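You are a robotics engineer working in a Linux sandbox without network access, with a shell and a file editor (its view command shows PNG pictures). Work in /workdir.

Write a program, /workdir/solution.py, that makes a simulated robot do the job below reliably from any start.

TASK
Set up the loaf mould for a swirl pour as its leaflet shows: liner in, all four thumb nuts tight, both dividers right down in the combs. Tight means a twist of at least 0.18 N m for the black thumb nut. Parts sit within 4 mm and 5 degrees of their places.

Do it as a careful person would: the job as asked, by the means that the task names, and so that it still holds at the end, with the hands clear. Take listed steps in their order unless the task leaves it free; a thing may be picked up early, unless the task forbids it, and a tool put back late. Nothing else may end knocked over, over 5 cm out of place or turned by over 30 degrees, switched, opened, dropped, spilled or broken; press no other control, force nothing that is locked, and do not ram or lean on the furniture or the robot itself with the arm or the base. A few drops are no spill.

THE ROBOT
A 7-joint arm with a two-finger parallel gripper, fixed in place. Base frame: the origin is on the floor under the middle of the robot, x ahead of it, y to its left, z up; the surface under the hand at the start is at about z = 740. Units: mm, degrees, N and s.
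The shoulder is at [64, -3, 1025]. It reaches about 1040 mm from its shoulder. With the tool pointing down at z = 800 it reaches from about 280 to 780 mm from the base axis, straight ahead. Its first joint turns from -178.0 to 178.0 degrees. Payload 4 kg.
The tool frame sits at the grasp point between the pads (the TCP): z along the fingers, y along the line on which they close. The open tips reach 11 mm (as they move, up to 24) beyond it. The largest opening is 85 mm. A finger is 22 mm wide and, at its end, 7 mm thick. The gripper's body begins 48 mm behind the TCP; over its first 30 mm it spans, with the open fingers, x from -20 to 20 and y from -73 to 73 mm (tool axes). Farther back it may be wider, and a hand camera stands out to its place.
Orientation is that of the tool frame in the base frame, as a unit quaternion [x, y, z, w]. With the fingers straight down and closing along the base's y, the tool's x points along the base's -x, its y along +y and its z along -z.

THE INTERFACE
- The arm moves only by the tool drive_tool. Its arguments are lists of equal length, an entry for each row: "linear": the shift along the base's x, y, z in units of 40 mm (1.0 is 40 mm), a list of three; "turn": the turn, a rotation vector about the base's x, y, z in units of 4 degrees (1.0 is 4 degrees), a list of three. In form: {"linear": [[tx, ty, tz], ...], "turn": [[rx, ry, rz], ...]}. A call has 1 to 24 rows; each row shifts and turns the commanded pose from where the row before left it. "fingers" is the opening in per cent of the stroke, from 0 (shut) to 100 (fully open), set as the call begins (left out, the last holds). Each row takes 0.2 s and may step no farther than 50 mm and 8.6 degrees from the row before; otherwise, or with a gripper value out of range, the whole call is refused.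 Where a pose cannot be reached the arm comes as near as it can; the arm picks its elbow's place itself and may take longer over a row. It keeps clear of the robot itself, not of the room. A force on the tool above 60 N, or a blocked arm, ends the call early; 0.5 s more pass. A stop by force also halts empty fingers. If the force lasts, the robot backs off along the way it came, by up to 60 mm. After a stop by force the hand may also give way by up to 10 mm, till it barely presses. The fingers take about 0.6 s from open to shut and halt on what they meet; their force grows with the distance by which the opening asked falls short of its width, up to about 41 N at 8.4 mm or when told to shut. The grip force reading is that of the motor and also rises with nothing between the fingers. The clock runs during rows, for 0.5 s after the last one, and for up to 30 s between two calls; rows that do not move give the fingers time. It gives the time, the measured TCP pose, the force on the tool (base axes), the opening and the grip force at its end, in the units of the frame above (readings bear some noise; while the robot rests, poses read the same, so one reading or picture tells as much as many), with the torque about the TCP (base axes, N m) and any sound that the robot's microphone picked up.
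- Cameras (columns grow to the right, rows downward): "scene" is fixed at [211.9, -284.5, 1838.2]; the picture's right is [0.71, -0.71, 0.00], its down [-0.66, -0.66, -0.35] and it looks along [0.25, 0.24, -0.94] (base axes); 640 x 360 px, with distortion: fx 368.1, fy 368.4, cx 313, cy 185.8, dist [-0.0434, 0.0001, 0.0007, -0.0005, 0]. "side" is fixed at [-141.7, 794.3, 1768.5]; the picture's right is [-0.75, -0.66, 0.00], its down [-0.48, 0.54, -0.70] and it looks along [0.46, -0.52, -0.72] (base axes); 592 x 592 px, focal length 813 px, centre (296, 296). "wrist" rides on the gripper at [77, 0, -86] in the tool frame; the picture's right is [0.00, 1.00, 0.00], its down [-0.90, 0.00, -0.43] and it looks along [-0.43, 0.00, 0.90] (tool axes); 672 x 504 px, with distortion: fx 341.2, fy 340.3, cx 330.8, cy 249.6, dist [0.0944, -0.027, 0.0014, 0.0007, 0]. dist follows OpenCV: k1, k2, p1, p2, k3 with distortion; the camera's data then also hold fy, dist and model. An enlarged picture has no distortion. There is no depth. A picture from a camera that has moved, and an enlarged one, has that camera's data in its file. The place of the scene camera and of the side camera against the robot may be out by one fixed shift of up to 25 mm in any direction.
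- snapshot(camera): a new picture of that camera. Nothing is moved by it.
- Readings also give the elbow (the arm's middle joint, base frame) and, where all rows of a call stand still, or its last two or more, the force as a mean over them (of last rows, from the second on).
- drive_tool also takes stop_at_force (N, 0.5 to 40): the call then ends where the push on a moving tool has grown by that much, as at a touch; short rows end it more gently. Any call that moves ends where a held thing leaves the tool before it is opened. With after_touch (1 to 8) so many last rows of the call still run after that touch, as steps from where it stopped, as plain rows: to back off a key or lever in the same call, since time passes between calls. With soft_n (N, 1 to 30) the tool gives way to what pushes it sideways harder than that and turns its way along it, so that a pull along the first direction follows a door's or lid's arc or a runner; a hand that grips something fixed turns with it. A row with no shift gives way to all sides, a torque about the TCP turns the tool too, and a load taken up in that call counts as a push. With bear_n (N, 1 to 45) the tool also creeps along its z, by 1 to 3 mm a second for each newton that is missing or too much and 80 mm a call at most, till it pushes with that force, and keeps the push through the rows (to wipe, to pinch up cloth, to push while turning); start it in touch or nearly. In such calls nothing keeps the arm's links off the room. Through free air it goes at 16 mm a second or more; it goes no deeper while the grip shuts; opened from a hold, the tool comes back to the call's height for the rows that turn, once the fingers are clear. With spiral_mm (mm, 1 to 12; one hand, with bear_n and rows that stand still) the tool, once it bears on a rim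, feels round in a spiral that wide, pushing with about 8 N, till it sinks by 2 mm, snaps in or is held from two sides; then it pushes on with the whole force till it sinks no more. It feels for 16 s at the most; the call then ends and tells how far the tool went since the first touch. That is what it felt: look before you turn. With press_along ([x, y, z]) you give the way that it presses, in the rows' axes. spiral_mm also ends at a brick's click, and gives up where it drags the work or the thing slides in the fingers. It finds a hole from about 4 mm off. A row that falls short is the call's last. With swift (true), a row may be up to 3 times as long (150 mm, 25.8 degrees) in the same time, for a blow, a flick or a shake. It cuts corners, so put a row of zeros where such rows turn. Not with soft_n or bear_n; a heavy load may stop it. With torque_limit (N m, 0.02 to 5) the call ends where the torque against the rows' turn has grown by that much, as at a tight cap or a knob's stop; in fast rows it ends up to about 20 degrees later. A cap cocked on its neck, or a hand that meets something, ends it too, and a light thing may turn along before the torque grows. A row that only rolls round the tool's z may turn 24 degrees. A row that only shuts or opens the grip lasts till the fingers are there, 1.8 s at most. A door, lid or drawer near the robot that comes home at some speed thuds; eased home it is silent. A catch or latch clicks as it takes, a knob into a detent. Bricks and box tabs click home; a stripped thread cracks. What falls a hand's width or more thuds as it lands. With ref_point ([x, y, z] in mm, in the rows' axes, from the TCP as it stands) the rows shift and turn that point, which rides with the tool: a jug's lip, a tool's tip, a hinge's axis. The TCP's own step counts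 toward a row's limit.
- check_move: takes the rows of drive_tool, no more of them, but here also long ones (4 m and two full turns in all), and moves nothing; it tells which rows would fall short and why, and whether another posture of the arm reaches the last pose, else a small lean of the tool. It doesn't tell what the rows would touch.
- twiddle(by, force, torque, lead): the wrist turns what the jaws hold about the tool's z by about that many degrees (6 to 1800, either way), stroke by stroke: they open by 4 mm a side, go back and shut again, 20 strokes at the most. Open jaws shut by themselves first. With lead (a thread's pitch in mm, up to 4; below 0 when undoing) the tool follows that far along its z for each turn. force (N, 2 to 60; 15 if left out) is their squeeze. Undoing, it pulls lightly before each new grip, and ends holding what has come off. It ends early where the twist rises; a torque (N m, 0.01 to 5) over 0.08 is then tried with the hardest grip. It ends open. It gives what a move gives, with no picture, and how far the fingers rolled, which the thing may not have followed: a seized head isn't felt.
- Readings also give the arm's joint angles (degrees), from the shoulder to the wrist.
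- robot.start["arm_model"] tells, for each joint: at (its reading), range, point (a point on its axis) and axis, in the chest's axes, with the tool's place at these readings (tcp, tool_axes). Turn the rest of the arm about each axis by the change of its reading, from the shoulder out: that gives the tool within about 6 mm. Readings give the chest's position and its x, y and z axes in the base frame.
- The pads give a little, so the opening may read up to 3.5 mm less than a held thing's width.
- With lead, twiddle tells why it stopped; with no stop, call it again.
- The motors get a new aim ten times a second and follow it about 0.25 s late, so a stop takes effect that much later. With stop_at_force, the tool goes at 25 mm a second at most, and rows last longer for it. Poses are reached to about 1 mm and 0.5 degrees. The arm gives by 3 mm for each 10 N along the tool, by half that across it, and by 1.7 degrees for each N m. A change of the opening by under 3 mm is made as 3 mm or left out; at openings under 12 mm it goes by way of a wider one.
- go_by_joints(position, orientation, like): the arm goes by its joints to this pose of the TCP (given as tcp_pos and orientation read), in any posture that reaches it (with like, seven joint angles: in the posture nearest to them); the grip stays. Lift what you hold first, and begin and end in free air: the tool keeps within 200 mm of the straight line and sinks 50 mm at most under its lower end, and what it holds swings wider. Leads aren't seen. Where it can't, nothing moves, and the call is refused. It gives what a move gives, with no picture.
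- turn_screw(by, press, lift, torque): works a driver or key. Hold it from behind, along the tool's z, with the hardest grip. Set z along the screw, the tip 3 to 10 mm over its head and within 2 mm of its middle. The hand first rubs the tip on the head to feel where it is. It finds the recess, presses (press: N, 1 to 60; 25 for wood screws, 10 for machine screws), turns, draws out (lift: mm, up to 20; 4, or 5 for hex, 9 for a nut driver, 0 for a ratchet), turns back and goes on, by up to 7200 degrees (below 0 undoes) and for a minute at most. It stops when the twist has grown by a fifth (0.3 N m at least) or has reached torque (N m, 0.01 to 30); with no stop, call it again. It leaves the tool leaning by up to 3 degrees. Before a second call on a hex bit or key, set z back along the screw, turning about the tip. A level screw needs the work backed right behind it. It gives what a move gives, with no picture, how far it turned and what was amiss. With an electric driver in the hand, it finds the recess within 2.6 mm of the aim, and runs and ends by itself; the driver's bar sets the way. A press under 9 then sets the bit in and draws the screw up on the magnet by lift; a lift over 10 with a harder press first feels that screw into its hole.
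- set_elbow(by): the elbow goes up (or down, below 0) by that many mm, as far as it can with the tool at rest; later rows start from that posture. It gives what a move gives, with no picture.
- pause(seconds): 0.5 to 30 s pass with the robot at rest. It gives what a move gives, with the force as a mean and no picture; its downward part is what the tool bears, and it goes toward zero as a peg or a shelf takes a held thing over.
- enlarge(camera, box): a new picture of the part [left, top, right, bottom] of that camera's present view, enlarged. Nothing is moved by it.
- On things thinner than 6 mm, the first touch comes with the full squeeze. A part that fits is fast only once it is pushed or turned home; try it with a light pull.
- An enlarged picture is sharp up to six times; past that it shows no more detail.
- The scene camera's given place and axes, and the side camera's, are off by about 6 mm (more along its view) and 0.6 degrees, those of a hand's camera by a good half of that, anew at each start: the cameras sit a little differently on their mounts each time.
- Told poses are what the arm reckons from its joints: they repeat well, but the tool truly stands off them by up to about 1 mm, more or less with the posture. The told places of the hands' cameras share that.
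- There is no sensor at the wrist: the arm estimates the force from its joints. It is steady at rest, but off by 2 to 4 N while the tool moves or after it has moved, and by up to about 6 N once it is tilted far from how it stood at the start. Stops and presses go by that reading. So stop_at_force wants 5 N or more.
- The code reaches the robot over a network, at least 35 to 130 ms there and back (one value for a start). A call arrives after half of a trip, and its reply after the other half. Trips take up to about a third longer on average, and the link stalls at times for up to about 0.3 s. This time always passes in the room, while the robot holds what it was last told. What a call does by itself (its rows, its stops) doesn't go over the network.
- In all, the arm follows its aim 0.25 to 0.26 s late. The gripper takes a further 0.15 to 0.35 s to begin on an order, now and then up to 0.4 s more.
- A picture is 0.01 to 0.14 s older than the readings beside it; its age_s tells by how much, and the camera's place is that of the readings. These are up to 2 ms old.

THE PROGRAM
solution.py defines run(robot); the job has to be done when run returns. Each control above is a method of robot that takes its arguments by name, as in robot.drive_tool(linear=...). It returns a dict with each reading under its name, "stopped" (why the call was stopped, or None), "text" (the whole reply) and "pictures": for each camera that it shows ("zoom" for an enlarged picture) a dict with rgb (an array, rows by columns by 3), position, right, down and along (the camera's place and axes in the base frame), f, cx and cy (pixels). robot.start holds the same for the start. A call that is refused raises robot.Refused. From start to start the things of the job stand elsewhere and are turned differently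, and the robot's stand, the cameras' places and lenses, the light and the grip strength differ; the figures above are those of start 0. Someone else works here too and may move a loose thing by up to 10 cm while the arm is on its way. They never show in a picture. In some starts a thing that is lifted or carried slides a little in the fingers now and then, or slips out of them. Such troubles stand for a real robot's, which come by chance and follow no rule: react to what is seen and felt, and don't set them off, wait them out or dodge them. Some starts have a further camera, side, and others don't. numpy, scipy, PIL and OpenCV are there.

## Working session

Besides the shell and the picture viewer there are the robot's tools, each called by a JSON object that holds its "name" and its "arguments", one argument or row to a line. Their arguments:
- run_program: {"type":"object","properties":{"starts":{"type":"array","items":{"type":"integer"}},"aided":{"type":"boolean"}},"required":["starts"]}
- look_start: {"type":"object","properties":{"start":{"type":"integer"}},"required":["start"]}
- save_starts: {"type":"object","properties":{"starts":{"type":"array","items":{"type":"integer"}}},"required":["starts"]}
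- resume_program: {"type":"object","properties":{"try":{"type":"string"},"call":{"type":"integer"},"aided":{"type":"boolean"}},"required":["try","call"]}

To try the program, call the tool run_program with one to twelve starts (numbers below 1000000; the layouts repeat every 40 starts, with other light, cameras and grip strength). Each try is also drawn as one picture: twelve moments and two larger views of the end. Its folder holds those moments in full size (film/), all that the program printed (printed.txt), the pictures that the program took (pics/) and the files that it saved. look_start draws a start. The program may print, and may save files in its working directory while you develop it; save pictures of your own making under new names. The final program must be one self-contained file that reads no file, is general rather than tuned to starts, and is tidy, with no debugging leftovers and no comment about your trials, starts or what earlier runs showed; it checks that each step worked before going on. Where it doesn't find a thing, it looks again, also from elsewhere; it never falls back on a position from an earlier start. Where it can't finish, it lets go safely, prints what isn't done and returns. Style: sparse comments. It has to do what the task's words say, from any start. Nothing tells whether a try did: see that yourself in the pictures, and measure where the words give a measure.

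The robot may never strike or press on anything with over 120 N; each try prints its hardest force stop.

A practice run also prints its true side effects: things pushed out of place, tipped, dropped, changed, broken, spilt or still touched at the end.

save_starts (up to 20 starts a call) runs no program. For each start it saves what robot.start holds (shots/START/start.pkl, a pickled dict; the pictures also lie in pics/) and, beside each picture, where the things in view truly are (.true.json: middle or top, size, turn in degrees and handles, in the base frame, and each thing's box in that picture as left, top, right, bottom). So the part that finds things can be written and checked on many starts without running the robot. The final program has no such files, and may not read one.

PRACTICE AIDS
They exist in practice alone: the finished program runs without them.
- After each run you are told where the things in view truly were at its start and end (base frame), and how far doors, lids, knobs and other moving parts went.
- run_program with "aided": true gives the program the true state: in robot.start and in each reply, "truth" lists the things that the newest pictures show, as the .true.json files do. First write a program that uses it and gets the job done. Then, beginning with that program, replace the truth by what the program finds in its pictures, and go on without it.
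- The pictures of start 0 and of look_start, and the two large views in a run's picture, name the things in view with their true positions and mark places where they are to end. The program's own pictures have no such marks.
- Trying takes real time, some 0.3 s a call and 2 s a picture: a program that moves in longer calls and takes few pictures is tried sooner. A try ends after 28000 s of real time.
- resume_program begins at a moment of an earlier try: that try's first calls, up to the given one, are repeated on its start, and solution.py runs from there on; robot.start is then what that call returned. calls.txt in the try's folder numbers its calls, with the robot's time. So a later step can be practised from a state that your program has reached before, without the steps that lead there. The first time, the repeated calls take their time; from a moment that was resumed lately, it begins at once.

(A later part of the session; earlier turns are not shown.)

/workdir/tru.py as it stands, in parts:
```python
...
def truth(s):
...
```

View /workdir/v/a.png

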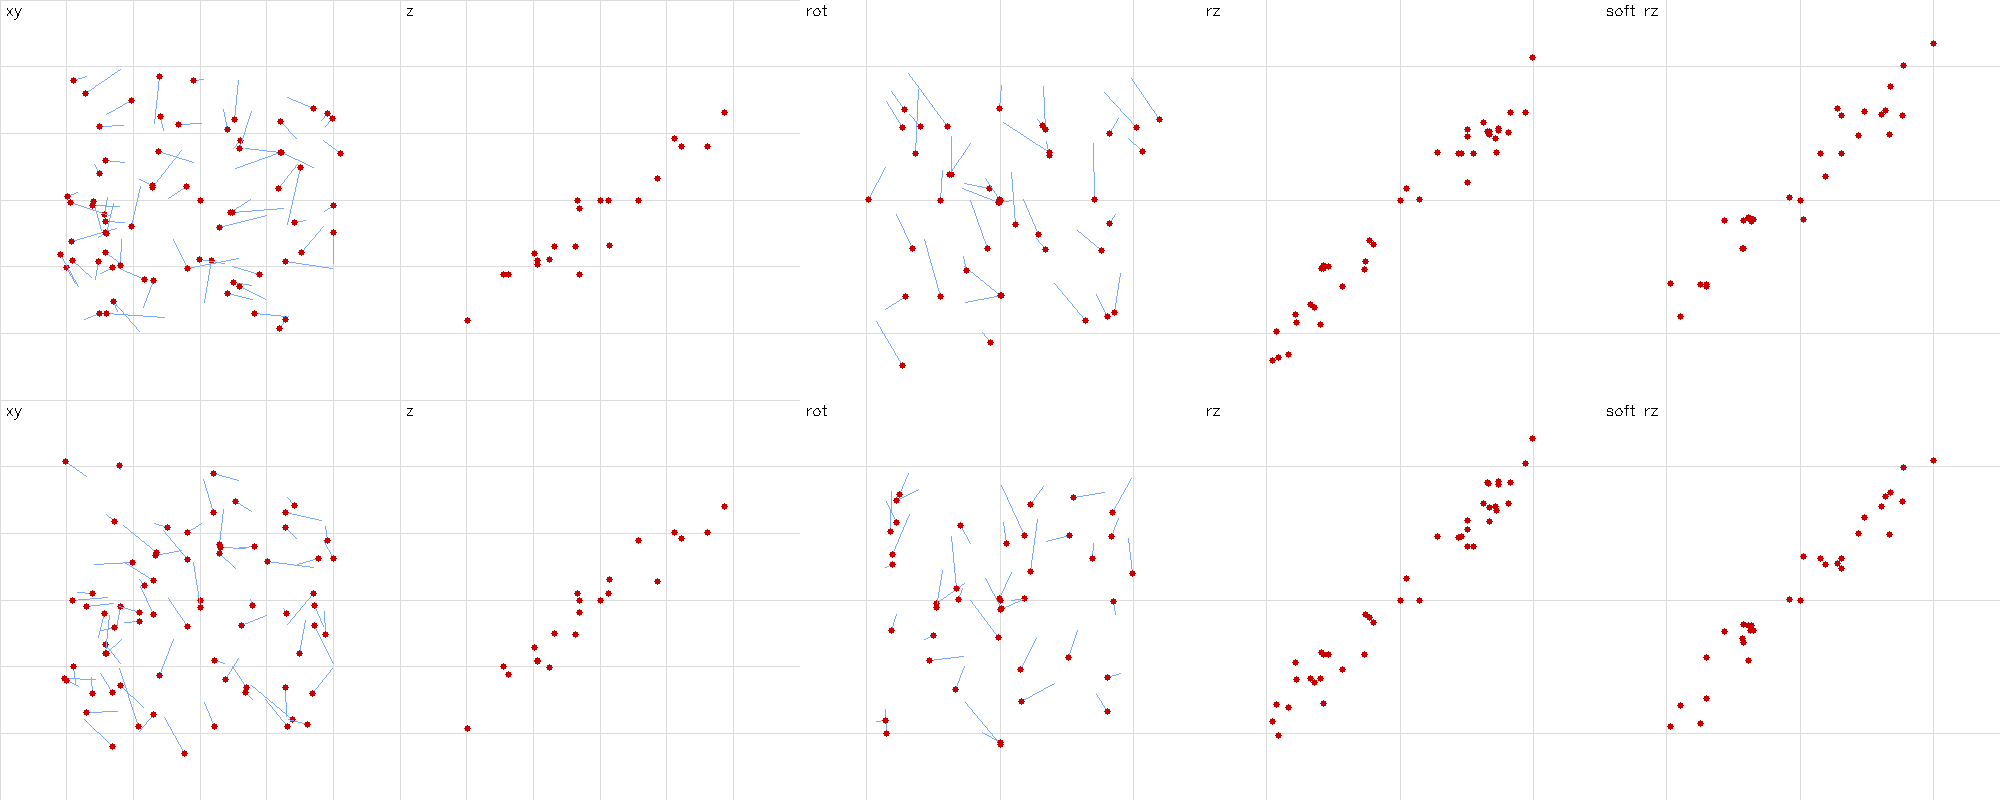

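```bash
cd /workdir && ls && cat src/a_geom.py src/b_shapes.py
```

```text
__pycache__
cal.py
dev.py
e1.py
e2.py
e3.py
e4.py
e5.py
geo1.py
ld.py
mk.sh
mont.py
pics
plot.py
runs
shots
solution.py
src
start0
t1.py
tru.py
v
vt.py
xlib.py
import cv2
import numpy as np
from scipy.ndimage import gaussian_filter1d, map_coordinates
from scipy.optimize import least_squares
from scipy.spatial.transform import Rotation


# ---------------------------------------------------------------- frames (mm, degrees)

def frame(p=(0, 0, 0), turn=(0, 0, 0)):
    T = np.eye(4)
    T[:3, :3] = cv2.Rodrigues(np.radians(np.asarray(turn, float)))[0]
    T[:3, 3] = p
    return T


def shift(x, y, z):
    return frame((x, y, z))


def rx(a):
    return frame(turn=(a, 0, 0))


def ry(a):
    return frame(turn=(0, a, 0))


def rz(a):
    return frame(turn=(0, 0, a))


def inv(T):
    out = np.eye(4)
    out[:3, :3] = T[:3, :3].T
    out[:3, 3] = -T[:3, :3].T @ T[:3, 3]
    return out


def apply(T, points):
    return np.asarray(points, float) @ T[:3, :3].T + T[:3, 3]


def turn_of(T):
    return np.degrees(Rotation.from_matrix(T[:3, :3]).as_rotvec())


def yaw_of(T):
    return np.degrees(np.arctan2(T[1, 0] - T[0, 1], T[0, 0] + T[1, 1]))


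def tilt_of(T):
    return np.degrees(np.arccos(np.clip(T[2, 2], -1, 1)))


def wrap(a):
    return (a + 180) % 360 - 180


def norm(v):
    return np.linalg.norm(v, axis=-1)


def unit(v):
    return v / np.maximum(norm(v), 1e-9)[..., None]


def at(T, p):
    out = T.copy()
    out[:3, 3] = p
    return out


def box(x, y, z):
    return np.sort(np.array([x, y, z], float), axis=1).T


# ---------------------------------------------------------------- the parts
# A part's frame lies in the middle of its top face, x along its length, z up.

def rectangle(x0, x1, y0, y1):
    return [(x0, y0), (x1, y0), (x1, y1), (x0, y1)]


def ring(radius, sides=12, x=0.0):
    angles = np.arange(sides) * 2 * np.pi / sides
    return [(x + radius * np.cos(a), radius * np.sin(a)) for a in angles]


class Shape:
    """Outlines run with the part on their left; the part is the brighter side in its colour mix."""

    def __init__(self, name, mix, outlines, boxes, size, half_turn):
        self.name, self.mix, self.size, self.half_turn = name, np.float32(mix), size, half_turn
        self.boxes = np.array(boxes)
        points, along, edge = [], [], []
        for outline in outlines:
            corners = np.c_[np.array(outline, float), np.zeros(len(outline))]
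            for a, b in zip(corners, np.roll(corners, -1, 0)):
                count = max(1, int(1.8 * np.sqrt(norm(b - a))))
                number = edge[-1] + 1 if edge else 0
                for k in range(count):
                    points.append(a + (b - a) * (k + 1) / (count + 1))
                    along.append(unit(b - a))
                    edge.append(number)
        self.points, self.along, self.edge = np.array(points), np.array(along), np.array(edge)
        self.out = np.cross(self.along, (0, 0, 1))


TABLE_Z = 740.0
BOARD = 11.0
WALL_Y, DADO_X, WALL_TOP = 39.5, 123.65, 69.0
ROD_X, ROD_Y, ROD_TOP = 135.0, 58.0, 97.0
RODS = [(sx * ROD_X, sy * ROD_Y) for sx in (-1, 1) for sy in (-1, 1)]

BASE = Shape('base', (2, 0, -1),
             [rectangle(-165, 165, -75, 75), rectangle(-145.8, 145.8, 33, 46)[::-1],
              rectangle(-145.8, 145.8, -46, -33)[::-1]],
             [box((-165, 165), (-75, 75), (-20, 0))]
             + [box((x - 4, x + 4), (y - 4, y + 4), (0, ROD_TOP)) for x, y in RODS],
             (330, 150, 20), True)
LONG = Shape('long wall', (2, 0, -1),
             [[(-145, -6), (145, -6), (145, 6), (130.3, 6), (130.3, 2), (117, 2), (117, 6),
               (-117, 6), (-117, 2), (-130.3, 2), (-130.3, 6), (-145, 6)]],
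             [box((-145, 145), (-6, 2), (-77, 0)), box((-117, 117), (2, 6), (-77, 0)),
              box((130.3, 145), (2, 6), (-77, 0)), box((-145, -130.3), (2, 6), (-77, 0))],
             (290, 12, 77), False)
SHORT = Shape('short wall', (2, 0, -1), [rectangle(-37, 37, -6, 6)],
              [box((-37, 37), (-6, 6), (-69, 0))], (74, 12, 69), True)
LINER = Shape('liner', (0.5, -0.5, 1.3),
              [rectangle(-122.5, 122.5, -38.5, 38.5), rectangle(-113.3, 113.3, -29.3, 29.3)[::-1]],
              [box((-122.5, 122.5), (-38.5, 38.5), (-3, 0)), box((-116.5, 116.5), (-32.5, 32.5), (-73, 0))],
              (245, 77, 73), True)
COMB = Shape('comb', (2, -1, -1),
             [[(72, 11), (-72, 11), (-72, -11), (-26, -11), (-26, -40), (-11.9, -40), (-11.9, -22.5),
               (-8.1, -22.5), (-8.1, -40), (8.1, -40), (8.1, -22.5), (11.9, -22.5), (11.9, -40),
               (26, -40), (26, -11), (72, -11)], ring(4, x=-ROD_Y)[::-1], ring(4, x=ROD_Y)[::-1]],
             [box((-72, 72), (-11, 11), (-14, 0)), box((-26, 26), (-40, -11), (-8, 0))],
             (144, 51, 14), False)
DIVIDER = Shape('divider', (0.3, 0.5, 0.7), [rectangle(-111.5, 111.5, -1.5, 1.5)],
                [box((-111.5, 111.5), (-1.5, 1.5), (-100, 0))], (223, 3, 100), True)
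NUT = Shape('nut', (-0.8, -0.6, -0.1), [ring(14)], [box((-14, 14), (-14, 14), (-15, 0))], (28, 28, 15), True)


def tip_reach(gap):
    return 24.2 - 0.94 * (57.15 - np.sqrt(57.15 ** 2 - (gap / 2 - 5) ** 2))


def hand_boxes(gap):
    h, tip = gap / 2, tip_reach(gap)
    boxes = [box((-20, 20), (-45, 45), (-80, -48)), box((-38, 38), (-45, 45), (-150, -72))]
    for s in (-1, 1):
        boxes += [box((-11, 11), (s * h, s * (h + 7.5)), (tip - 40, tip)),
                  box((-11, 11), (s * h, s * (h + 14)), (tip - 45, tip - 18)),
                  box((-14, 14), (s * h, s * (h + 30)), (tip - 65, tip - 38)),
                  box((-20, 20), (s * min(h + 4, 14), s * (h + 22)), (-75, tip - 46))]
    return np.array(boxes)
```

```bash
cd /workdir && cat src/c_vision.py
```

```text
# ---------------------------------------------------------------- seeing

MOUNT = shift(76.85, 0, -86.35) @ ry(-25.51) @ rz(90)


def told_pose(picture):
    T = frame(picture['position'])
    axes = np.c_[picture['right'], picture['down'], picture['along']]
    T[:3, :3] = Rotation.from_matrix(axes).as_matrix()
    return T


def hidden(points, eye, solids):
    """Which points lie behind any of the solids (pose, boxes, margin) as seen from the eye."""
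    out = np.zeros(len(points), bool)
    for T, boxes, margin in solids:
        origin = apply(inv(T), eye)
        ray = (apply(inv(T), points) - origin)[:, None]
        ray = np.where(abs(ray) < 1e-9, 1e-9, ray)
        a, b = (boxes[:, 0] - margin - origin) / ray, (boxes[:, 1] + margin - origin) / ray
        enter, leave = np.minimum(a, b).max(2), np.maximum(a, b).min(2)
        out |= ((enter < leave) & (enter < 1) & (leave > 0)).any(1)
    return out


class View:
    """A picture of the hand camera; `mend` is the camera's true pose against its told one."""

    def __init__(self, picture, gap, mend):
        self.rgb = np.asarray(picture['rgb'])
        self.told = told_pose(picture)
        self.hand = self.told @ inv(MOUNT)
        self.cam = self.told @ mend
        self.f = np.array([picture['f'], picture.get('fy', picture['f'])])
        self.centre = np.array([picture['cx'], picture['cy']]) - 0.5
        self.dist = np.asarray(picture.get('dist', np.zeros(5)), float)
        self.gap = gap

    def channel(self, mix):
        return self.rgb.astype(np.float32) @ np.float32(mix)

    def project(self, points, cam=None):
        q = apply(inv(self.cam if cam is None else cam), points)
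        z = np.maximum(q[..., 2], 1e-3)
        x, y = q[..., 0] / z, q[..., 1] / z
        k1, k2, p1, p2, k3 = self.dist
        r2 = np.minimum(x * x + y * y, 2)
        g = 1 + r2 * (k1 + r2 * (k2 + r2 * k3))
        return np.stack([x * g + 2 * p1 * x * y + p2 * (r2 + 2 * x * x),
                         y * g + p1 * (r2 + 2 * y * y) + 2 * p2 * x * y], -1) * self.f + self.centre

    def inside(self, pixels, border):
        return ((pixels >= border) & (pixels <= np.array(self.rgb.shape[1::-1]) - 1 - border)).all(-1)

    def hand_mask(self, margin=1.5):
        mask = np.zeros(self.rgb.shape[:2], np.uint8)
        for lo, hi in hand_boxes(self.gap):
            steps = np.linspace(lo - margin, hi + margin, 5).T
            points = apply(self.hand, np.stack(np.meshgrid(*steps), -1).reshape(-1, 3))
            ahead = apply(inv(self.cam), points)[:, 2] > 10
            if ahead.sum() > 2:
                cv2.fillConvexPoly(mask, cv2.convexHull(self.project(points[ahead]).astype(np.int32)), 1)
        return mask

    def edges(self, shape, T, width, solids):
        """Seeks the shape's outline within `width` px of where T puts it."""
        points = apply(T, shape.points)
        pixel = self.project(points)
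        tangent = unit(self.project(apply(T, shape.points + 0.3 * shape.along)) - pixel)
        normal = tangent[:, ::-1] * (1, -1)
        normal *= np.sign(((self.project(apply(T, shape.points + 0.3 * shape.out)) - pixel) * normal).sum(1))[:, None]
        blockers = solids + [(T, shape.boxes, -0.3), (self.hand, hand_boxes(self.gap), 1.5)]
        seen = self.inside(pixel, 4) & ~hidden(points, self.cam[:3, 3], blockers)
        steps = np.arange(-width - 2.5, width + 2.6, 0.25)
        grid = (pixel[:, None, None] + steps[:, None, None] * normal[:, None, None]
                + np.arange(-1.5, 2)[:, None] * tangent[:, None, None])
        profile = map_coordinates(self.channel(shape.mix), [grid[..., 1], grid[..., 0]], order=1, mode='nearest')
        fall = -4 * gaussian_filter1d(profile.mean(2), 2.5, axis=1, order=1)
        peak = (fall >= np.roll(fall, 1, 1)) & (fall > np.roll(fall, -1, 1)) & (abs(steps) <= width) & (fall > 5)
        worth = np.where(peak, np.sqrt(abs(fall)) * np.exp(-0.5 * (steps / width) ** 2), 0)
        best, row = np.clip(worth.argmax(1), 1, len(steps) - 2), np.arange(len(points))
        a, b, c = (fall[row, best + k] for k in (-1, 0, 1))
        offset = steps[best] + 0.125 * (a - c) / np.minimum(a - 2 * b + c, -1e-6)
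        return seen, seen & peak.any(1), pixel + normal * offset[:, None], normal


def solve(misfit, x, mean, sigma, scale):
    """Robust Gauss-Newton steps on pixel misfits under a Gaussian prior."""
    for _ in range(4):
        r = misfit(x)
        J = np.stack([(misfit(x + 0.01 * e) - r) / 0.01 for e in np.eye(len(x))], 1)
        weight = 1 / (1 + (r / scale) ** 2) ** 2 / max(scale, 0.5) ** 2
        H = J.T @ (J * weight[:, None]) + np.diag(1 / sigma ** 2)
        x = x - np.linalg.solve(H, J.T @ (weight * r) + (x - mean) / sigma ** 2)
    return x, np.sqrt(np.diag(np.linalg.inv(H)))


class Fit:
    """Pose T of a rigid group of (shape, relative pose), fitted to its edges in some views."""

    def __init__(self, group, T, views, sigma, solids=(), widths=(6, 3, 2, 1.5)):
        sigma, x = np.array(sigma, float), np.zeros(6)
        for width in widths:
            now, self.marks, seen = T @ frame(x[:3], x[3:]), [], []
            for i, (shape, rel) in enumerate(group):
                others = list(solids) + [(now @ r, s.boxes, -0.2) for k, (s, r) in enumerate(group) if k != i]
                for view in views:
                    visible, found, pixel, normal = view.edges(shape, now @ rel, width, others)
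                    self.marks.append((view, apply(rel, shape.points[found]), pixel[found], normal[found]))
                    seen.append(visible.sum())

            def misfit(x):
                pose = T @ frame(x[:3], x[3:])
                return np.concatenate([((view.project(apply(pose, points)) - pixel) * normal).sum(1)
                                       for view, points, pixel, normal in self.marks])

            x, self.sigma = solve(misfit, x, np.zeros(6), sigma, width / 2.5)
        self.T = T @ frame(x[:3], x[3:])
        self.seen, self.hits = sum(seen), int((abs(misfit(x)) < 0.8).sum())
        self.share = self.hits / max(self.seen, 1)


def flat_slopes(views, mix, z, centre, radius, cell):
    """Edge directions of the views, thrown onto the level plane at z and averaged."""
    steps = np.arange(-radius, radius, cell)
    grid = np.stack(np.meshgrid(centre[0] + steps, centre[1] + steps, [z]), -1)[:, :, 0]
    total, count = np.zeros(grid.shape[:2] + (2,), np.float32), np.zeros(grid.shape[:2], np.float32)
    for view in views:
        pixel = view.project(grid).astype(np.float32)
        flat = cv2.GaussianBlur(cv2.remap(view.channel(mix), pixel, None, cv2.INTER_LINEAR), (0, 0), 0.9)
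        valid = cv2.erode(cv2.remap(1 - view.hand_mask(), pixel, None, cv2.INTER_NEAREST), np.ones((5, 5)))
        slope = np.stack(np.gradient(flat)[::-1], -1)
        total += slope / (norm(slope) + 8)[..., None] * valid[..., None]
        count += valid
    return total / np.maximum(count, 1)[..., None], grid


def search(shape, views, z, centre, radius, yaws, count=4, cell=1.5):
    """The best few level poses of the shape with its top at z, as (score, pose)."""
    half = int(norm(shape.points).max() / cell) + 2
    slopes, grid = flat_slopes(views, shape.mix, z, centre, radius + half * cell, cell)
    size = len(slopes) - 2 * half
    along_x, along_y = slopes[..., 0].copy(), slopes[..., 1].copy()
    best, best_yaw = np.full((size, size), -1.0), np.zeros((size, size))
    for yaw in yaws:
        cells = np.rint(apply(rz(yaw), shape.points)[:, :2] / cell).astype(int) + half
        outward = apply(rz(yaw), shape.out)
        score = np.zeros((size, size), np.float32)
        for edge in range(shape.edge[-1] + 1):
            members = np.flatnonzero(shape.edge == edge)
            across = cv2.addWeighted(along_x, -outward[members[0], 0], along_y, -outward[members[0], 1], 0)
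            for i, j in cells[members]:
                score += across[j:j + size, i:i + size]
        best_yaw[score > best] = yaw
        best = np.maximum(best, score)
    found = []
    for _ in range(count):
        j, i = np.unravel_index(best.argmax(), best.shape)
        pose = frame(grid[j + half, i + half]) @ rz(best_yaw[j, i])
        found.append((best[j, i] / len(shape.points), pose))
        local = apply(inv(pose), grid[half:half + size, half:half + size])
        best[(abs(local[..., 0]) < shape.size[0] * 0.6) & (abs(local[..., 1]) < max(shape.size[1] * 0.6, 12))] = -1
    return found


def calibrate(views, base):
    """The camera's mounting error and the base's pose, from views of the bare base."""
    x = np.zeros(12)
    sigma = np.array([20, 20, 20, 0.1, 0.1, 5, 4, 4, 5, 0.5, 0.5, 0.5])
    for width in (14, 8, 4, 2, 1.5):
        marks, seen = [], 0
        for view in views:
            view.cam = view.told @ frame(x[6:9], x[9:])
            visible, found, pixel, normal = view.edges(BASE, base @ frame(x[:3], x[3:6]), width, [])
            marks.append((view, BASE.points[found], pixel[found], normal[found]))
            seen += visible.sum()

        def misfit(x):
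            pose, mend = base @ frame(x[:3], x[3:6]), frame(x[6:9], x[9:])
            return np.concatenate([((view.project(apply(pose, points), view.told @ mend) - pixel) * normal).sum(1)
                                   for view, points, pixel, normal in marks])

        x, _ = solve(misfit, x, np.zeros(12), sigma, width / 2.5)
    return frame(x[6:9], x[9:]), base @ frame(x[:3], x[3:6]), (abs(misfit(x)) < 0.8).sum() / max(seen, 1)
```

```bash
cd /workdir && cat src/d_arm.py dev.py mk.sh ld.py mont.py tru.py
```

```text
# ---------------------------------------------------------------- moving

class Trouble(Exception):
    pass


def pointing_down(p, yaw, pitch=0.0):
    return frame(p) @ rz(yaw) @ rx(180) @ ry(pitch)


class Arm:
    def __init__(self, robot):
        self.robot = robot
        model = robot.start['arm_model']
        joints = np.array(model['point'])
        self.shoulder = np.array(robot.start['chest position']) + (*joints[0, :2], joints[1, 2])
        self.upper, self.fore = norm(joints[3] - joints[1]), norm(joints[5] - joints[3])
        self.wrist = norm(model['tcp'] - joints[5])
        self.mend, self.bias = np.eye(4), np.zeros(3)
        self.take(robot.start)

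    def take(self, reply):
        self.reply, self.stopped, self.resting = reply, reply['stopped'], False
        self.pose = frame(reply['tcp_pos'] + self.bias)
        self.pose[:3, :3] = Rotation.from_quat(reply['orientation']).as_matrix()
        self.gap, self.force = reply['finger_gap'], np.array(reply['wrist_force'])

    def pause(self, seconds=0.5):
        self.take(self.robot.pause(seconds=seconds))
        self.resting = True

    def look(self, box=None):
        if not self.resting:
            self.pause()
        if box is None:
            picture = self.robot.snapshot(camera='wrist')['pictures']['wrist']
        else:
            picture = self.robot.enlarge(camera='wrist', box=[int(b) for b in box])['pictures']['zoom']
        view = View(picture, self.gap, self.mend)
        self.pose, self.bias = view.hand, view.hand[:3, 3] - self.reply['tcp_pos']
        return view

    def posture(self, T):
        """Joint angles with the elbow on top, or None out of reach."""
        d = apply(T, (0, 0, -self.wrist)) - self.shoulder
        length, a, b = norm(d), self.upper, self.fore
        if not abs(a - b) < length < a + b:
            return None
        j1 = np.degrees(np.arctan2(d[1], d[0]))
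        j2 = np.degrees(np.arccos(d[2] / length) - np.arccos((a * a + length ** 2 - b * b) / (2 * a * length)))
        j4 = np.degrees(np.arccos((length ** 2 - a * a - b * b) / (2 * a * b)))
        R = inv(rz(j1) @ ry(j2 + j4)) @ T
        j5, j7 = -np.degrees(np.arctan2(R[1, 2], R[0, 2])), 180 - np.degrees(np.arctan2(R[2, 1], -R[2, 0]))
        return np.array([j1, j2, 0, j4, j5, tilt_of(R), wrap(j7)])

    def reaches(self, T):
        j = self.posture(T)
        return j is not None and 24 < j[3] < 138 and abs(j[4]) < 100 and 14 < j[5] < 112 and abs(j[6]) < 168

    def drawn_in(self, T):
        """T, or the nearest pose toward the shoulder that the stretched arm still reaches."""
        d = apply(T, (0, 0, -self.wrist)) - self.shoulder
        room = np.sqrt(max((self.upper + self.fore - 18) ** 2 - d[2] ** 2, 0))
        return shift(*(-unit(d[:2]) * max(norm(d[:2]) - room, 0)), 0) @ T

    def heading(self, T):
        j = self.posture(self.drawn_in(T))
        return j[0] + j[4] * np.cos(np.radians(j[5])) + j[6]

    def rows(self, poses, **options):
        for first in range(0, len(poses), 24):
            steps = list(zip([self.pose] + poses[first:first + 23], poses[first:first + 24]))
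            self.take(self.robot.drive_tool(linear=[((b - a)[:3, 3] / 40).tolist() for a, b in steps],
                                            turn=[(turn_of(b @ inv(a)) / 4).tolist() for a, b in steps], **options))
            if self.stopped:
                return

    def line(self, a, b, step):
        spin = self.heading(b) - self.heading(a)
        rest = turn_of(rz(-spin) @ b @ inv(a))
        count = int(max(norm((b - a)[:3, 3]) / step, (abs(spin) + norm(rest)) / 8)) + 1
        return [at(rz(spin * u) @ frame(turn=rest * u) @ a, (a + (b - a) * u)[:3, 3])
                for u in np.arange(1, count + 1) / count]

    def go(self, *waypoints, step=40.0, **options):
        poses = [self.pose]
        for T in waypoints:
            poses += self.line(poses[-1], T, step)
        self.rows(poses[1:], **options)

    def open_to(self, gap):
        self.take(self.robot.drive_tool(linear=[[0, 0, 0]], turn=[[0, 0, 0]],
                                        fingers=float(np.clip(gap / 0.85, 0, 100))))


import pickle, time, os, sys
np.set_printoptions(precision=2,suppress=True,linewidth=200)
_L=open('log.txt','w'); _T0=time.time(); _N=[0]; _V=[]
def log(*a):
    print(f'{time.time()-_T0:5.0f} #{_N[0]}',*a,file=_L); _L.flush()
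def pz(T): return f'[{T[0,3]:.2f} {T[1,3]:.2f} {T[2,3]:.2f} y{yaw_of(T):.2f} t{tilt_of(T):.2f}]'
def p6(T): return f'{T[:3,3]}{turn_of(T)}'
class Spy:
    def __init__(s,r): s._r=r; s.start=r.start; s.Refused=r.Refused; s.truth=r.start.get('truth'); s.quiet=False
    def __getattr__(s,n):
        f=getattr(s._r,n)
        def g(**kw):
            r=f(**kw); _N[0]+=1
            if 'truth' in r: s.truth=r['truth']
            if 'tcp_pos' in r and n not in('snapshot','enlarge'):
                k={a:b for a,b in kw.items() if a not in('linear','turn','position','orientation','like')}
                d=np.sum(kw['linear'],0)*40 if 'linear' in kw else ''
                extra=[l for l in r['text'].split('\n') if not l.startswith(('t:','tcp_pos','orientation','wrist_force','moment','finger_gap','grip_force','joint','elbow','chest'))]
                if n!='pause' or extra: log('   .',n,len(kw.get('linear',[])),d,k,'t',r['t'],r['tcp_pos'],'F',r['wrist_force'],'M',r['moment'],'g',r['finger_gap'],r['grip_force'],'j',np.round(r['joint angles']).astype(int),r['stopped'] or '',*extra)
            return r
        return g
_look=Arm.look
def look(s,box=None):
    v=_look(s,box); v.n=_N[0]
    pickle.dump({k:x for k,x in v.__dict__.items() if k!='rgb'},open(f'view{v.n:04d}.pkl','wb'))
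    return v
Arm.look=look
#!/bin/bash
cd /workdir; cat src/[a-z]_*.py dev.py "$@" > solution.py; python3 -m py_compile solution.py
import pickle,glob,time
for f in sorted(glob.glob('/workdir/src/[a-z]_*.py')): exec(compile(open(f).read(),f,'exec'))
np.set_printoptions(precision=2,suppress=True,linewidth=200)
from mont import mont
def pz(T): return f'[{T[0,3]:.2f} {T[1,3]:.2f} {T[2,3]:.2f} y{yaw_of(T):.2f} t{tilt_of(T):.2f}]'
def logviews(s):
    log,T=pickle.load(open(f'/workdir/runs/005_start{s}/log.pkl','rb'))
    x=pickle.load(open(f'/workdir/v/cal{s}.pkl','rb'))
    return {t:View(p,85,frame(x[6:9],x[9:12])) for t,st,p in log},T
import sys, cv2, numpy as np
def mont(files, cols, out, scale=1.0, labels=None):
    ims=[cv2.imread(f) if isinstance(f,str) else f for f in files]
    h=max(i.shape[0] for i in ims); w=max(i.shape[1] for i in ims)
    rows=(len(ims)+cols-1)//cols
    M=np.zeros((rows*h,cols*w,3),np.uint8)
    for k,i in enumerate(ims):
        i=i.copy()
        if labels: cv2.putText(i,str(labels[k]),(5,20),0,0.6,(0,255,0),2)
        M[k//cols*h:k//cols*h+i.shape[0],k%cols*w:k%cols*w+i.shape[1]]=i
    if scale!=1: M=cv2.resize(M,None,fx=scale,fy=scale,interpolation=cv2.INTER_AREA if scale<1 else cv2.INTER_CUBIC)
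    cv2.imwrite(out,M)
if __name__=='__main__':
    mont(sys.argv[4:],int(sys.argv[2]),sys.argv[1],float(sys.argv[3]),[f.split('/')[-1][:-4] for f in sys.argv[4:]])
import json
def truth(s):
    T={}
    for c in ['scene','wrist','side']:
        try: t=json.load(open(f'/workdir/shots/{s}/pics/000_{c}.true.json'))['things']
        except: continue
        for x in t:
            k=(x['name'],tuple(x['centre']))
            if k not in T: T[k]=x
    return list(T.values())
```

```bash
cd /workdir && cat e5.py; cat e4.py | head -60; ls runs; ls runs/004_start0/pics; python3 -c "
from tru import truth
for x in truth(0): print(x)
"
```

```text
def run(robot):
    a=Arm(robot); rng=np.random.default_rng(1); out=[]
    a.go(at(a.pose,(*a.pose[:2,3],1100)),pointing_down((480,-30,950),20))
    def seq(name,N,amp,**kw):
        c=np.zeros(6); D=[(c,a.look().hand,a.reply['tcp_pos'],a.reply['joint angles'])]
        for k in range(N):
            t=rng.uniform(-1,1,6)*amp; s=t-c; c=t
            a.take(robot.drive_tool(linear=[(s[:3]/40).tolist()],turn=[(s[3:]/4).tolist()],**kw)); v=a.look()
            D.append((c,v.hand,a.reply['tcp_pos'],a.reply['joint angles']))
        out.append((name,D))
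    seq('xy',70,np.array([2,2,0,0,0,0]))
    seq('z',20,np.array([0,0,2,0,0,0]))
    seq('rot',40,np.array([0,0,0,1,1,1]))
    seq('soft',30,np.array([2,2,0,0,0,1]),soft_n=20)
    pickle.dump(out,open('grid.pkl','wb'))
def run(robot):
    a=Arm(robot)
    a.go(at(a.pose,(*a.pose[:2,3],1100)),pointing_down((480,-30,950),0))
    def seq(name,steps,**kw):
        p=a.look().hand; out=[]; c=np.zeros(6)
        for s in steps:
            s=np.atleast_2d(np.array(s,float)); c+=s.sum(0)
            a.take(robot.drive_tool(linear=(s[:,:3]/40).tolist(),turn=(s[:,3:]/4).tolist(),**kw)); v=a.look()
            out.append(f'      {c} -> '+p6(at(v.hand@inv(p),(v.hand-p)[:3,3])))
        log(name,kw,p6(p@rx(180)),'\n'+'\n'.join(out))
    seq('x',[[.2,0,0,0,0,0]]*12+[[-.2,0,0,0,0,0]]*6)
    seq('rz',[[0,0,0,0,0,.1]]*14+[[0,0,0,0,0,-.1]]*6)
    seq('y',[[0,.3,0,0,0,0]]*6,stop_at_force=10)
    seq('updown',[[[0,0,5,0,0,0],[.2,0,-5,0,0,0]]]*6)
    seq('big',[[0,0,-5,0,0,0],[0,0,5,0,0,0]]*3)
003_start0
004_start0
005_start0
005_start1
005_start21
005_start26
006_start0
007_start0
008_start0
008_start6
000_scene.json
000_scene.png
000_side.json
000_side.png
000_wrist.json
000_wrist.png
004_wrist.json
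004_wrist.png
005_zoom.json
005_zoom.png
006_zoom.json
006_zoom.png
007_zoom.json
007_zoom.png
009_zoom.json
009_zoom.png
010_zoom.json
010_zoom.png
011_zoom.json
011_zoom.png
012_zoom.json
012_zoom.png
013_zoom.json
013_zoom.png
014_zoom.json
014_zoom.png
020_wrist.json
020_wrist.png
021_zoom.json
021_zoom.png
025_wrist.json
025_wrist.png
026_zoom.json
026_zoom.png
029_wrist.json
029_wrist.png
030_zoom.json
030_zoom.png
034_wrist.json
034_wrist.png
035_zoom.json
035_zoom.png
038_wrist.json
038_wrist.png
039_zoom.json
039_zoom.png
043_wrist.json
043_wrist.png
044_zoom.json
044_zoom.png
049_wrist.json
049_wrist.png
050_zoom.json
050_zoom.png
054_wrist.json
054_wrist.png
055_zoom.json
055_zoom.png
059_wrist.json
059_wrist.png
060_zoom.json
060_zoom.png
{'name': 'grooved mould base', 'centre': [476.0, -32.0, 798.0], 'size': [330.0, 150.0, 117.0], 'yaw': -95.0, 'tilt': 0, 'foot_top_z': [740.0, 857.0], 'box': [258, 132, 363, 245]}
{'name': 'purple mould liner', 'centre': [452.0, -275.0, 787.0], 'size': [77.0, 245.0, 73.0], 'yaw': -90.0, 'tilt': 0, 'foot_top_z': [751.0, 824.0], 'box': [323, 207, 404, 288]}
{'name': 'long mould wall', 'centre': [419.0, 380.0, 789.0], 'size': [290.0, 12.0, 77.0], 'yaw': 1.0, 'tilt': 0, 'foot_top_z': [751.0, 828.0], 'box': [167, 78, 243, 147]}
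{'name': 'short mould wall', 'centre': [356.0, 186.0, 785.0], 'size': [12.0, 74.0, 69.0], 'yaw': -89.0, 'tilt': 0, 'foot_top_z': [751.0, 820.0], 'box': [219, 151, 243, 176]}
{'name': 'red comb clamp', 'centre': [369.0, -373.0, 758.0], 'size': [51.0, 144.0, 14.0], 'yaw': -90.0, 'tilt': 0, 'foot_top_z': [751.0, 765.0], 'box': [343, 271, 383, 313]}
{'name': 'swirl divider', 'centre': [420.0, 284.0, 801.0], 'size': [223.0, 3.0, 100.0], 'yaw': 1.0, 'tilt': 2, 'foot_top_z': [751.0, 851.0], 'box': [193, 98, 254, 159]}
{'name': 'long mould wall', 'centre': [419.0, 330.0, 789.0], 'size': [290.0, 12.0, 77.0], 'yaw': 1.0, 'tilt': 0, 'foot_top_z': [751.0, 828.0], 'box': [177, 86, 254, 157]}
{'name': 'short mould wall', 'centre': [486.0, 188.0, 785.0], 'size': [12.0, 74.0, 69.0], 'yaw': -89.0, 'tilt': 0, 'foot_top_z': [751.0, 820.0], 'box': [252, 124, 273, 149]}
{'name': 'red comb clamp', 'centre': [535.0, -373.0, 758.0], 'size': [51.0, 144.0, 14.0], 'yaw': -90.0, 'tilt': 0, 'foot_top_z': [751.0, 765.0], 'box': [382, 230, 420, 271]}
{'name': 'swirl divider', 'centre': [420.0, 239.0, 801.0], 'size': [223.0, 3.0, 100.0], 'yaw': 1.0, 'tilt': 2, 'foot_top_z': [751.0, 851.0], 'box': [203, 107, 264, 168]}
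{'name': 'black thumb nut', 'centre': [364.0, -438.0, 758.0], 'size': [28.0, 28.0, 15.0], 'yaw': -76.0, 'tilt': 0, 'foot_top_z': [751.0, 766.0], 'box': [378, 308, 389, 319]}
{'name': 'black thumb nut', 'centre': [417.0, -447.0, 758.0], 'size': [28.0, 28.0, 15.0], 'yaw': 0.0, 'tilt': 0, 'foot_top_z': [751.0, 766.0], 'box': [393, 296, 404, 307]}
{'name': 'black thumb nut', 'centre': [499.0, -483.0, 752.0], 'size': [28.0, 28.0, 15.0], 'yaw': 162.0, 'tilt': 60, 'foot_top_z': [733.0, 772.0], 'box': [422, 286, 431, 295]}
{'name': 'black thumb nut', 'centre': [558.0, -487.0, 750.0], 'size': [28.0, 28.0, 15.0], 'yaw': -63.0, 'tilt': 33, 'foot_top_z': [735.0, 765.0], 'box': [436, 271, 444, 281]}
{'name': 'slotted parts board', 'centre': [420.0, 282.0, 753.0], 'size': [250.0, 320.0, 27.0], 'yaw': -89.0, 'tilt': 0, 'foot_top_z': [740.0, 767.0], 'box': [168, 86, 291, 195]}
```

View /workdir/start0/pics/000_side.png

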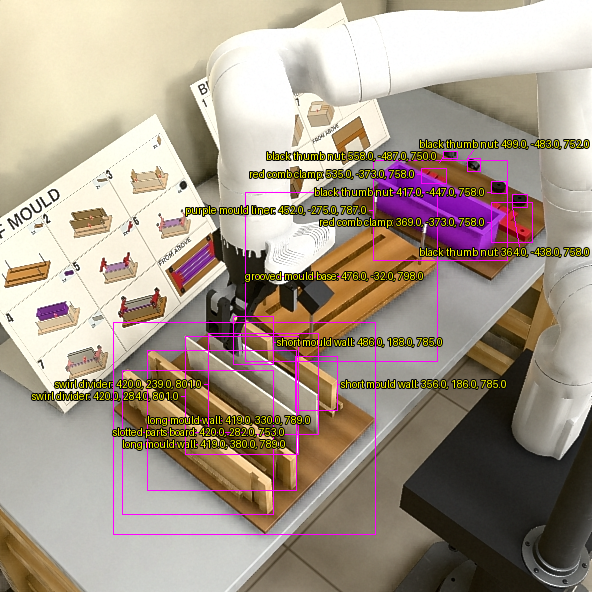

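```bash
cd /workdir && python3 mont.py v/m1.png 3 0.75 runs/004_start0/pics/0{05,06,07,09,10,11}_zoom.png && python3 mont.py v/m2.png 3 0.75 runs/004_start0/pics/0{21,26,30,35,39,44,50,55,60}_zoom.png; cat e2.py | head -50; cat e3.py
```

```text
def run(robot):
    a=A(robot); log=[]
    T=robot.start['truth']
    def get(n): return [np.array(t['centre']) for t in T if t['name']==n]
    def shot(tag,z=None):
        a.pause(0.5); st={k:v for k,v in a.st.items() if k not in('pictures','truth')}
        p=a.snap(); log.append((tag,st,p))
        R=Rot.from_quat(st['orientation']).inv()
        print(tag,R.apply(p['position']-st['tcp_pos']),R.apply(p['along'])*1000,R.apply(p['right'])*1000,np.array(st['tcp_pos'])-a.p,st['joint angles'])
        if z: log.append((tag+'z',st,a.zc(z)))
    a.rel([0,0,1100-a.p[2]])
    a.move([440,-60,1150],down(0,25.5)); shot('over')
    b=get('grooved mould base')[0]; b[2]=758
    for psi in (0,-90,-160,90):
        a.move(b+[0,0,190],down(psi)); shot(f'b{psi}',2 if psi==0 else None)
    a.aim(b,300,down(0,25.5)); shot('btop',1.4)
    a.aim(b,300,down(0,50)); shot('bt50')
    a.aim(b,300,down(0,15,25)); shot('br25')
    a.aim(b,300,down(0,15,-25)); shot('br-25')
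    r=np.mean(get('swirl divider'),0)+[0,20,0]
    a.move(r+[-30,0,250],down(0,25.5)); shot('rack')
    a.move(r+[0,60,170],down(0,0)); shot('rack2')
    a.move(r+[0,-60,170],down(0,15,10)); shot('rack3')
    f=get('purple mould liner')[0]+[0,-100,0]
    a.move(f+[-40,0,230],down(0,25.5)); shot('fit')
    a.move(f+[-40,60,140],down(-30,15)); shot('fit2')
    a.move(f+[-60,-40,140],down(-90,25)); shot('fit3')
    pickle.dump((log,T),open('log.pkl','wb'))
def run(robot):
    robot=Spy(robot); a=Arm(robot)
    log(os.getcwd(), os.path.exists('/workdir/src'))
    a.go(at(a.pose,(*a.pose[:2,3],1100)),pointing_down((440,-60,1150),0,25.5))
    v=a.look(); sc,B=search(BASE,[v],760,(500,-60),250,np.arange(0,180,1.5),1)[0]
    B=Fit([(BASE,np.eye(4))],B,[v],(5,5,5,.3,.3,2)).T; log(sc,pz(B))
    vs=[v]
    for yaw in (90,0,-90):
        T=pointing_down(B[:3,3]+(0,0,190),yaw); log(a.posture(T),a.heading(T)); a.go(T); vs.append(a.look())
    D,B,q=calibrate(vs,B); a.mend=D; log(p6(D),pz(B),q)
    T=pointing_down(B[:3,3]+(0,0,130),-90)
    rng=np.random.default_rng(0)
    for k in range(4):
        a.go(T); v=a.look(); log('err',p6(at(v.hand@inv(T),(v.hand-T)[:3,3])),pz(Fit([(BASE,np.eye(4))],B,[v],(3,3,1,.1,.1,1)).T))
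    for d in ([.3,0,0],[.3,0,0],[-.3,0,0],[0,.3,0],[0,-.6,0],[0,0,-.5],[0,0,-5],[0,0,-20],[0,0,25]):
        p=a.pose; a.go(shift(*d)@p,step=4); v=a.look(); log(d,p6(at(v.hand@inv(p),(v.hand-p)[:3,3])),pz(Fit([(BASE,np.eye(4))],B,[v],(3,3,1,.1,.1,1)).T))
    for d in ([0,0,.1],[0,0,.1],[0,0,-.2],[.2,0,0]):
        p=a.pose; a.go(at(frame(turn=d)@p,p[:3,3])); v=a.look(); log(d,p6(at(v.hand@inv(p),(v.hand-p)[:3,3])),pz(Fit([(BASE,np.eye(4))],B,[v],(3,3,1,.1,.1,1)).T))
    for k in range(3):
        p=a.pose; a.pause(1.0); v=a.look(); log('rest',p6(at(v.hand@inv(p),(v.hand-p)[:3,3])),pz(Fit([(BASE,np.eye(4))],B,[v],(3,3,1,.1,.1,1)).T))
```

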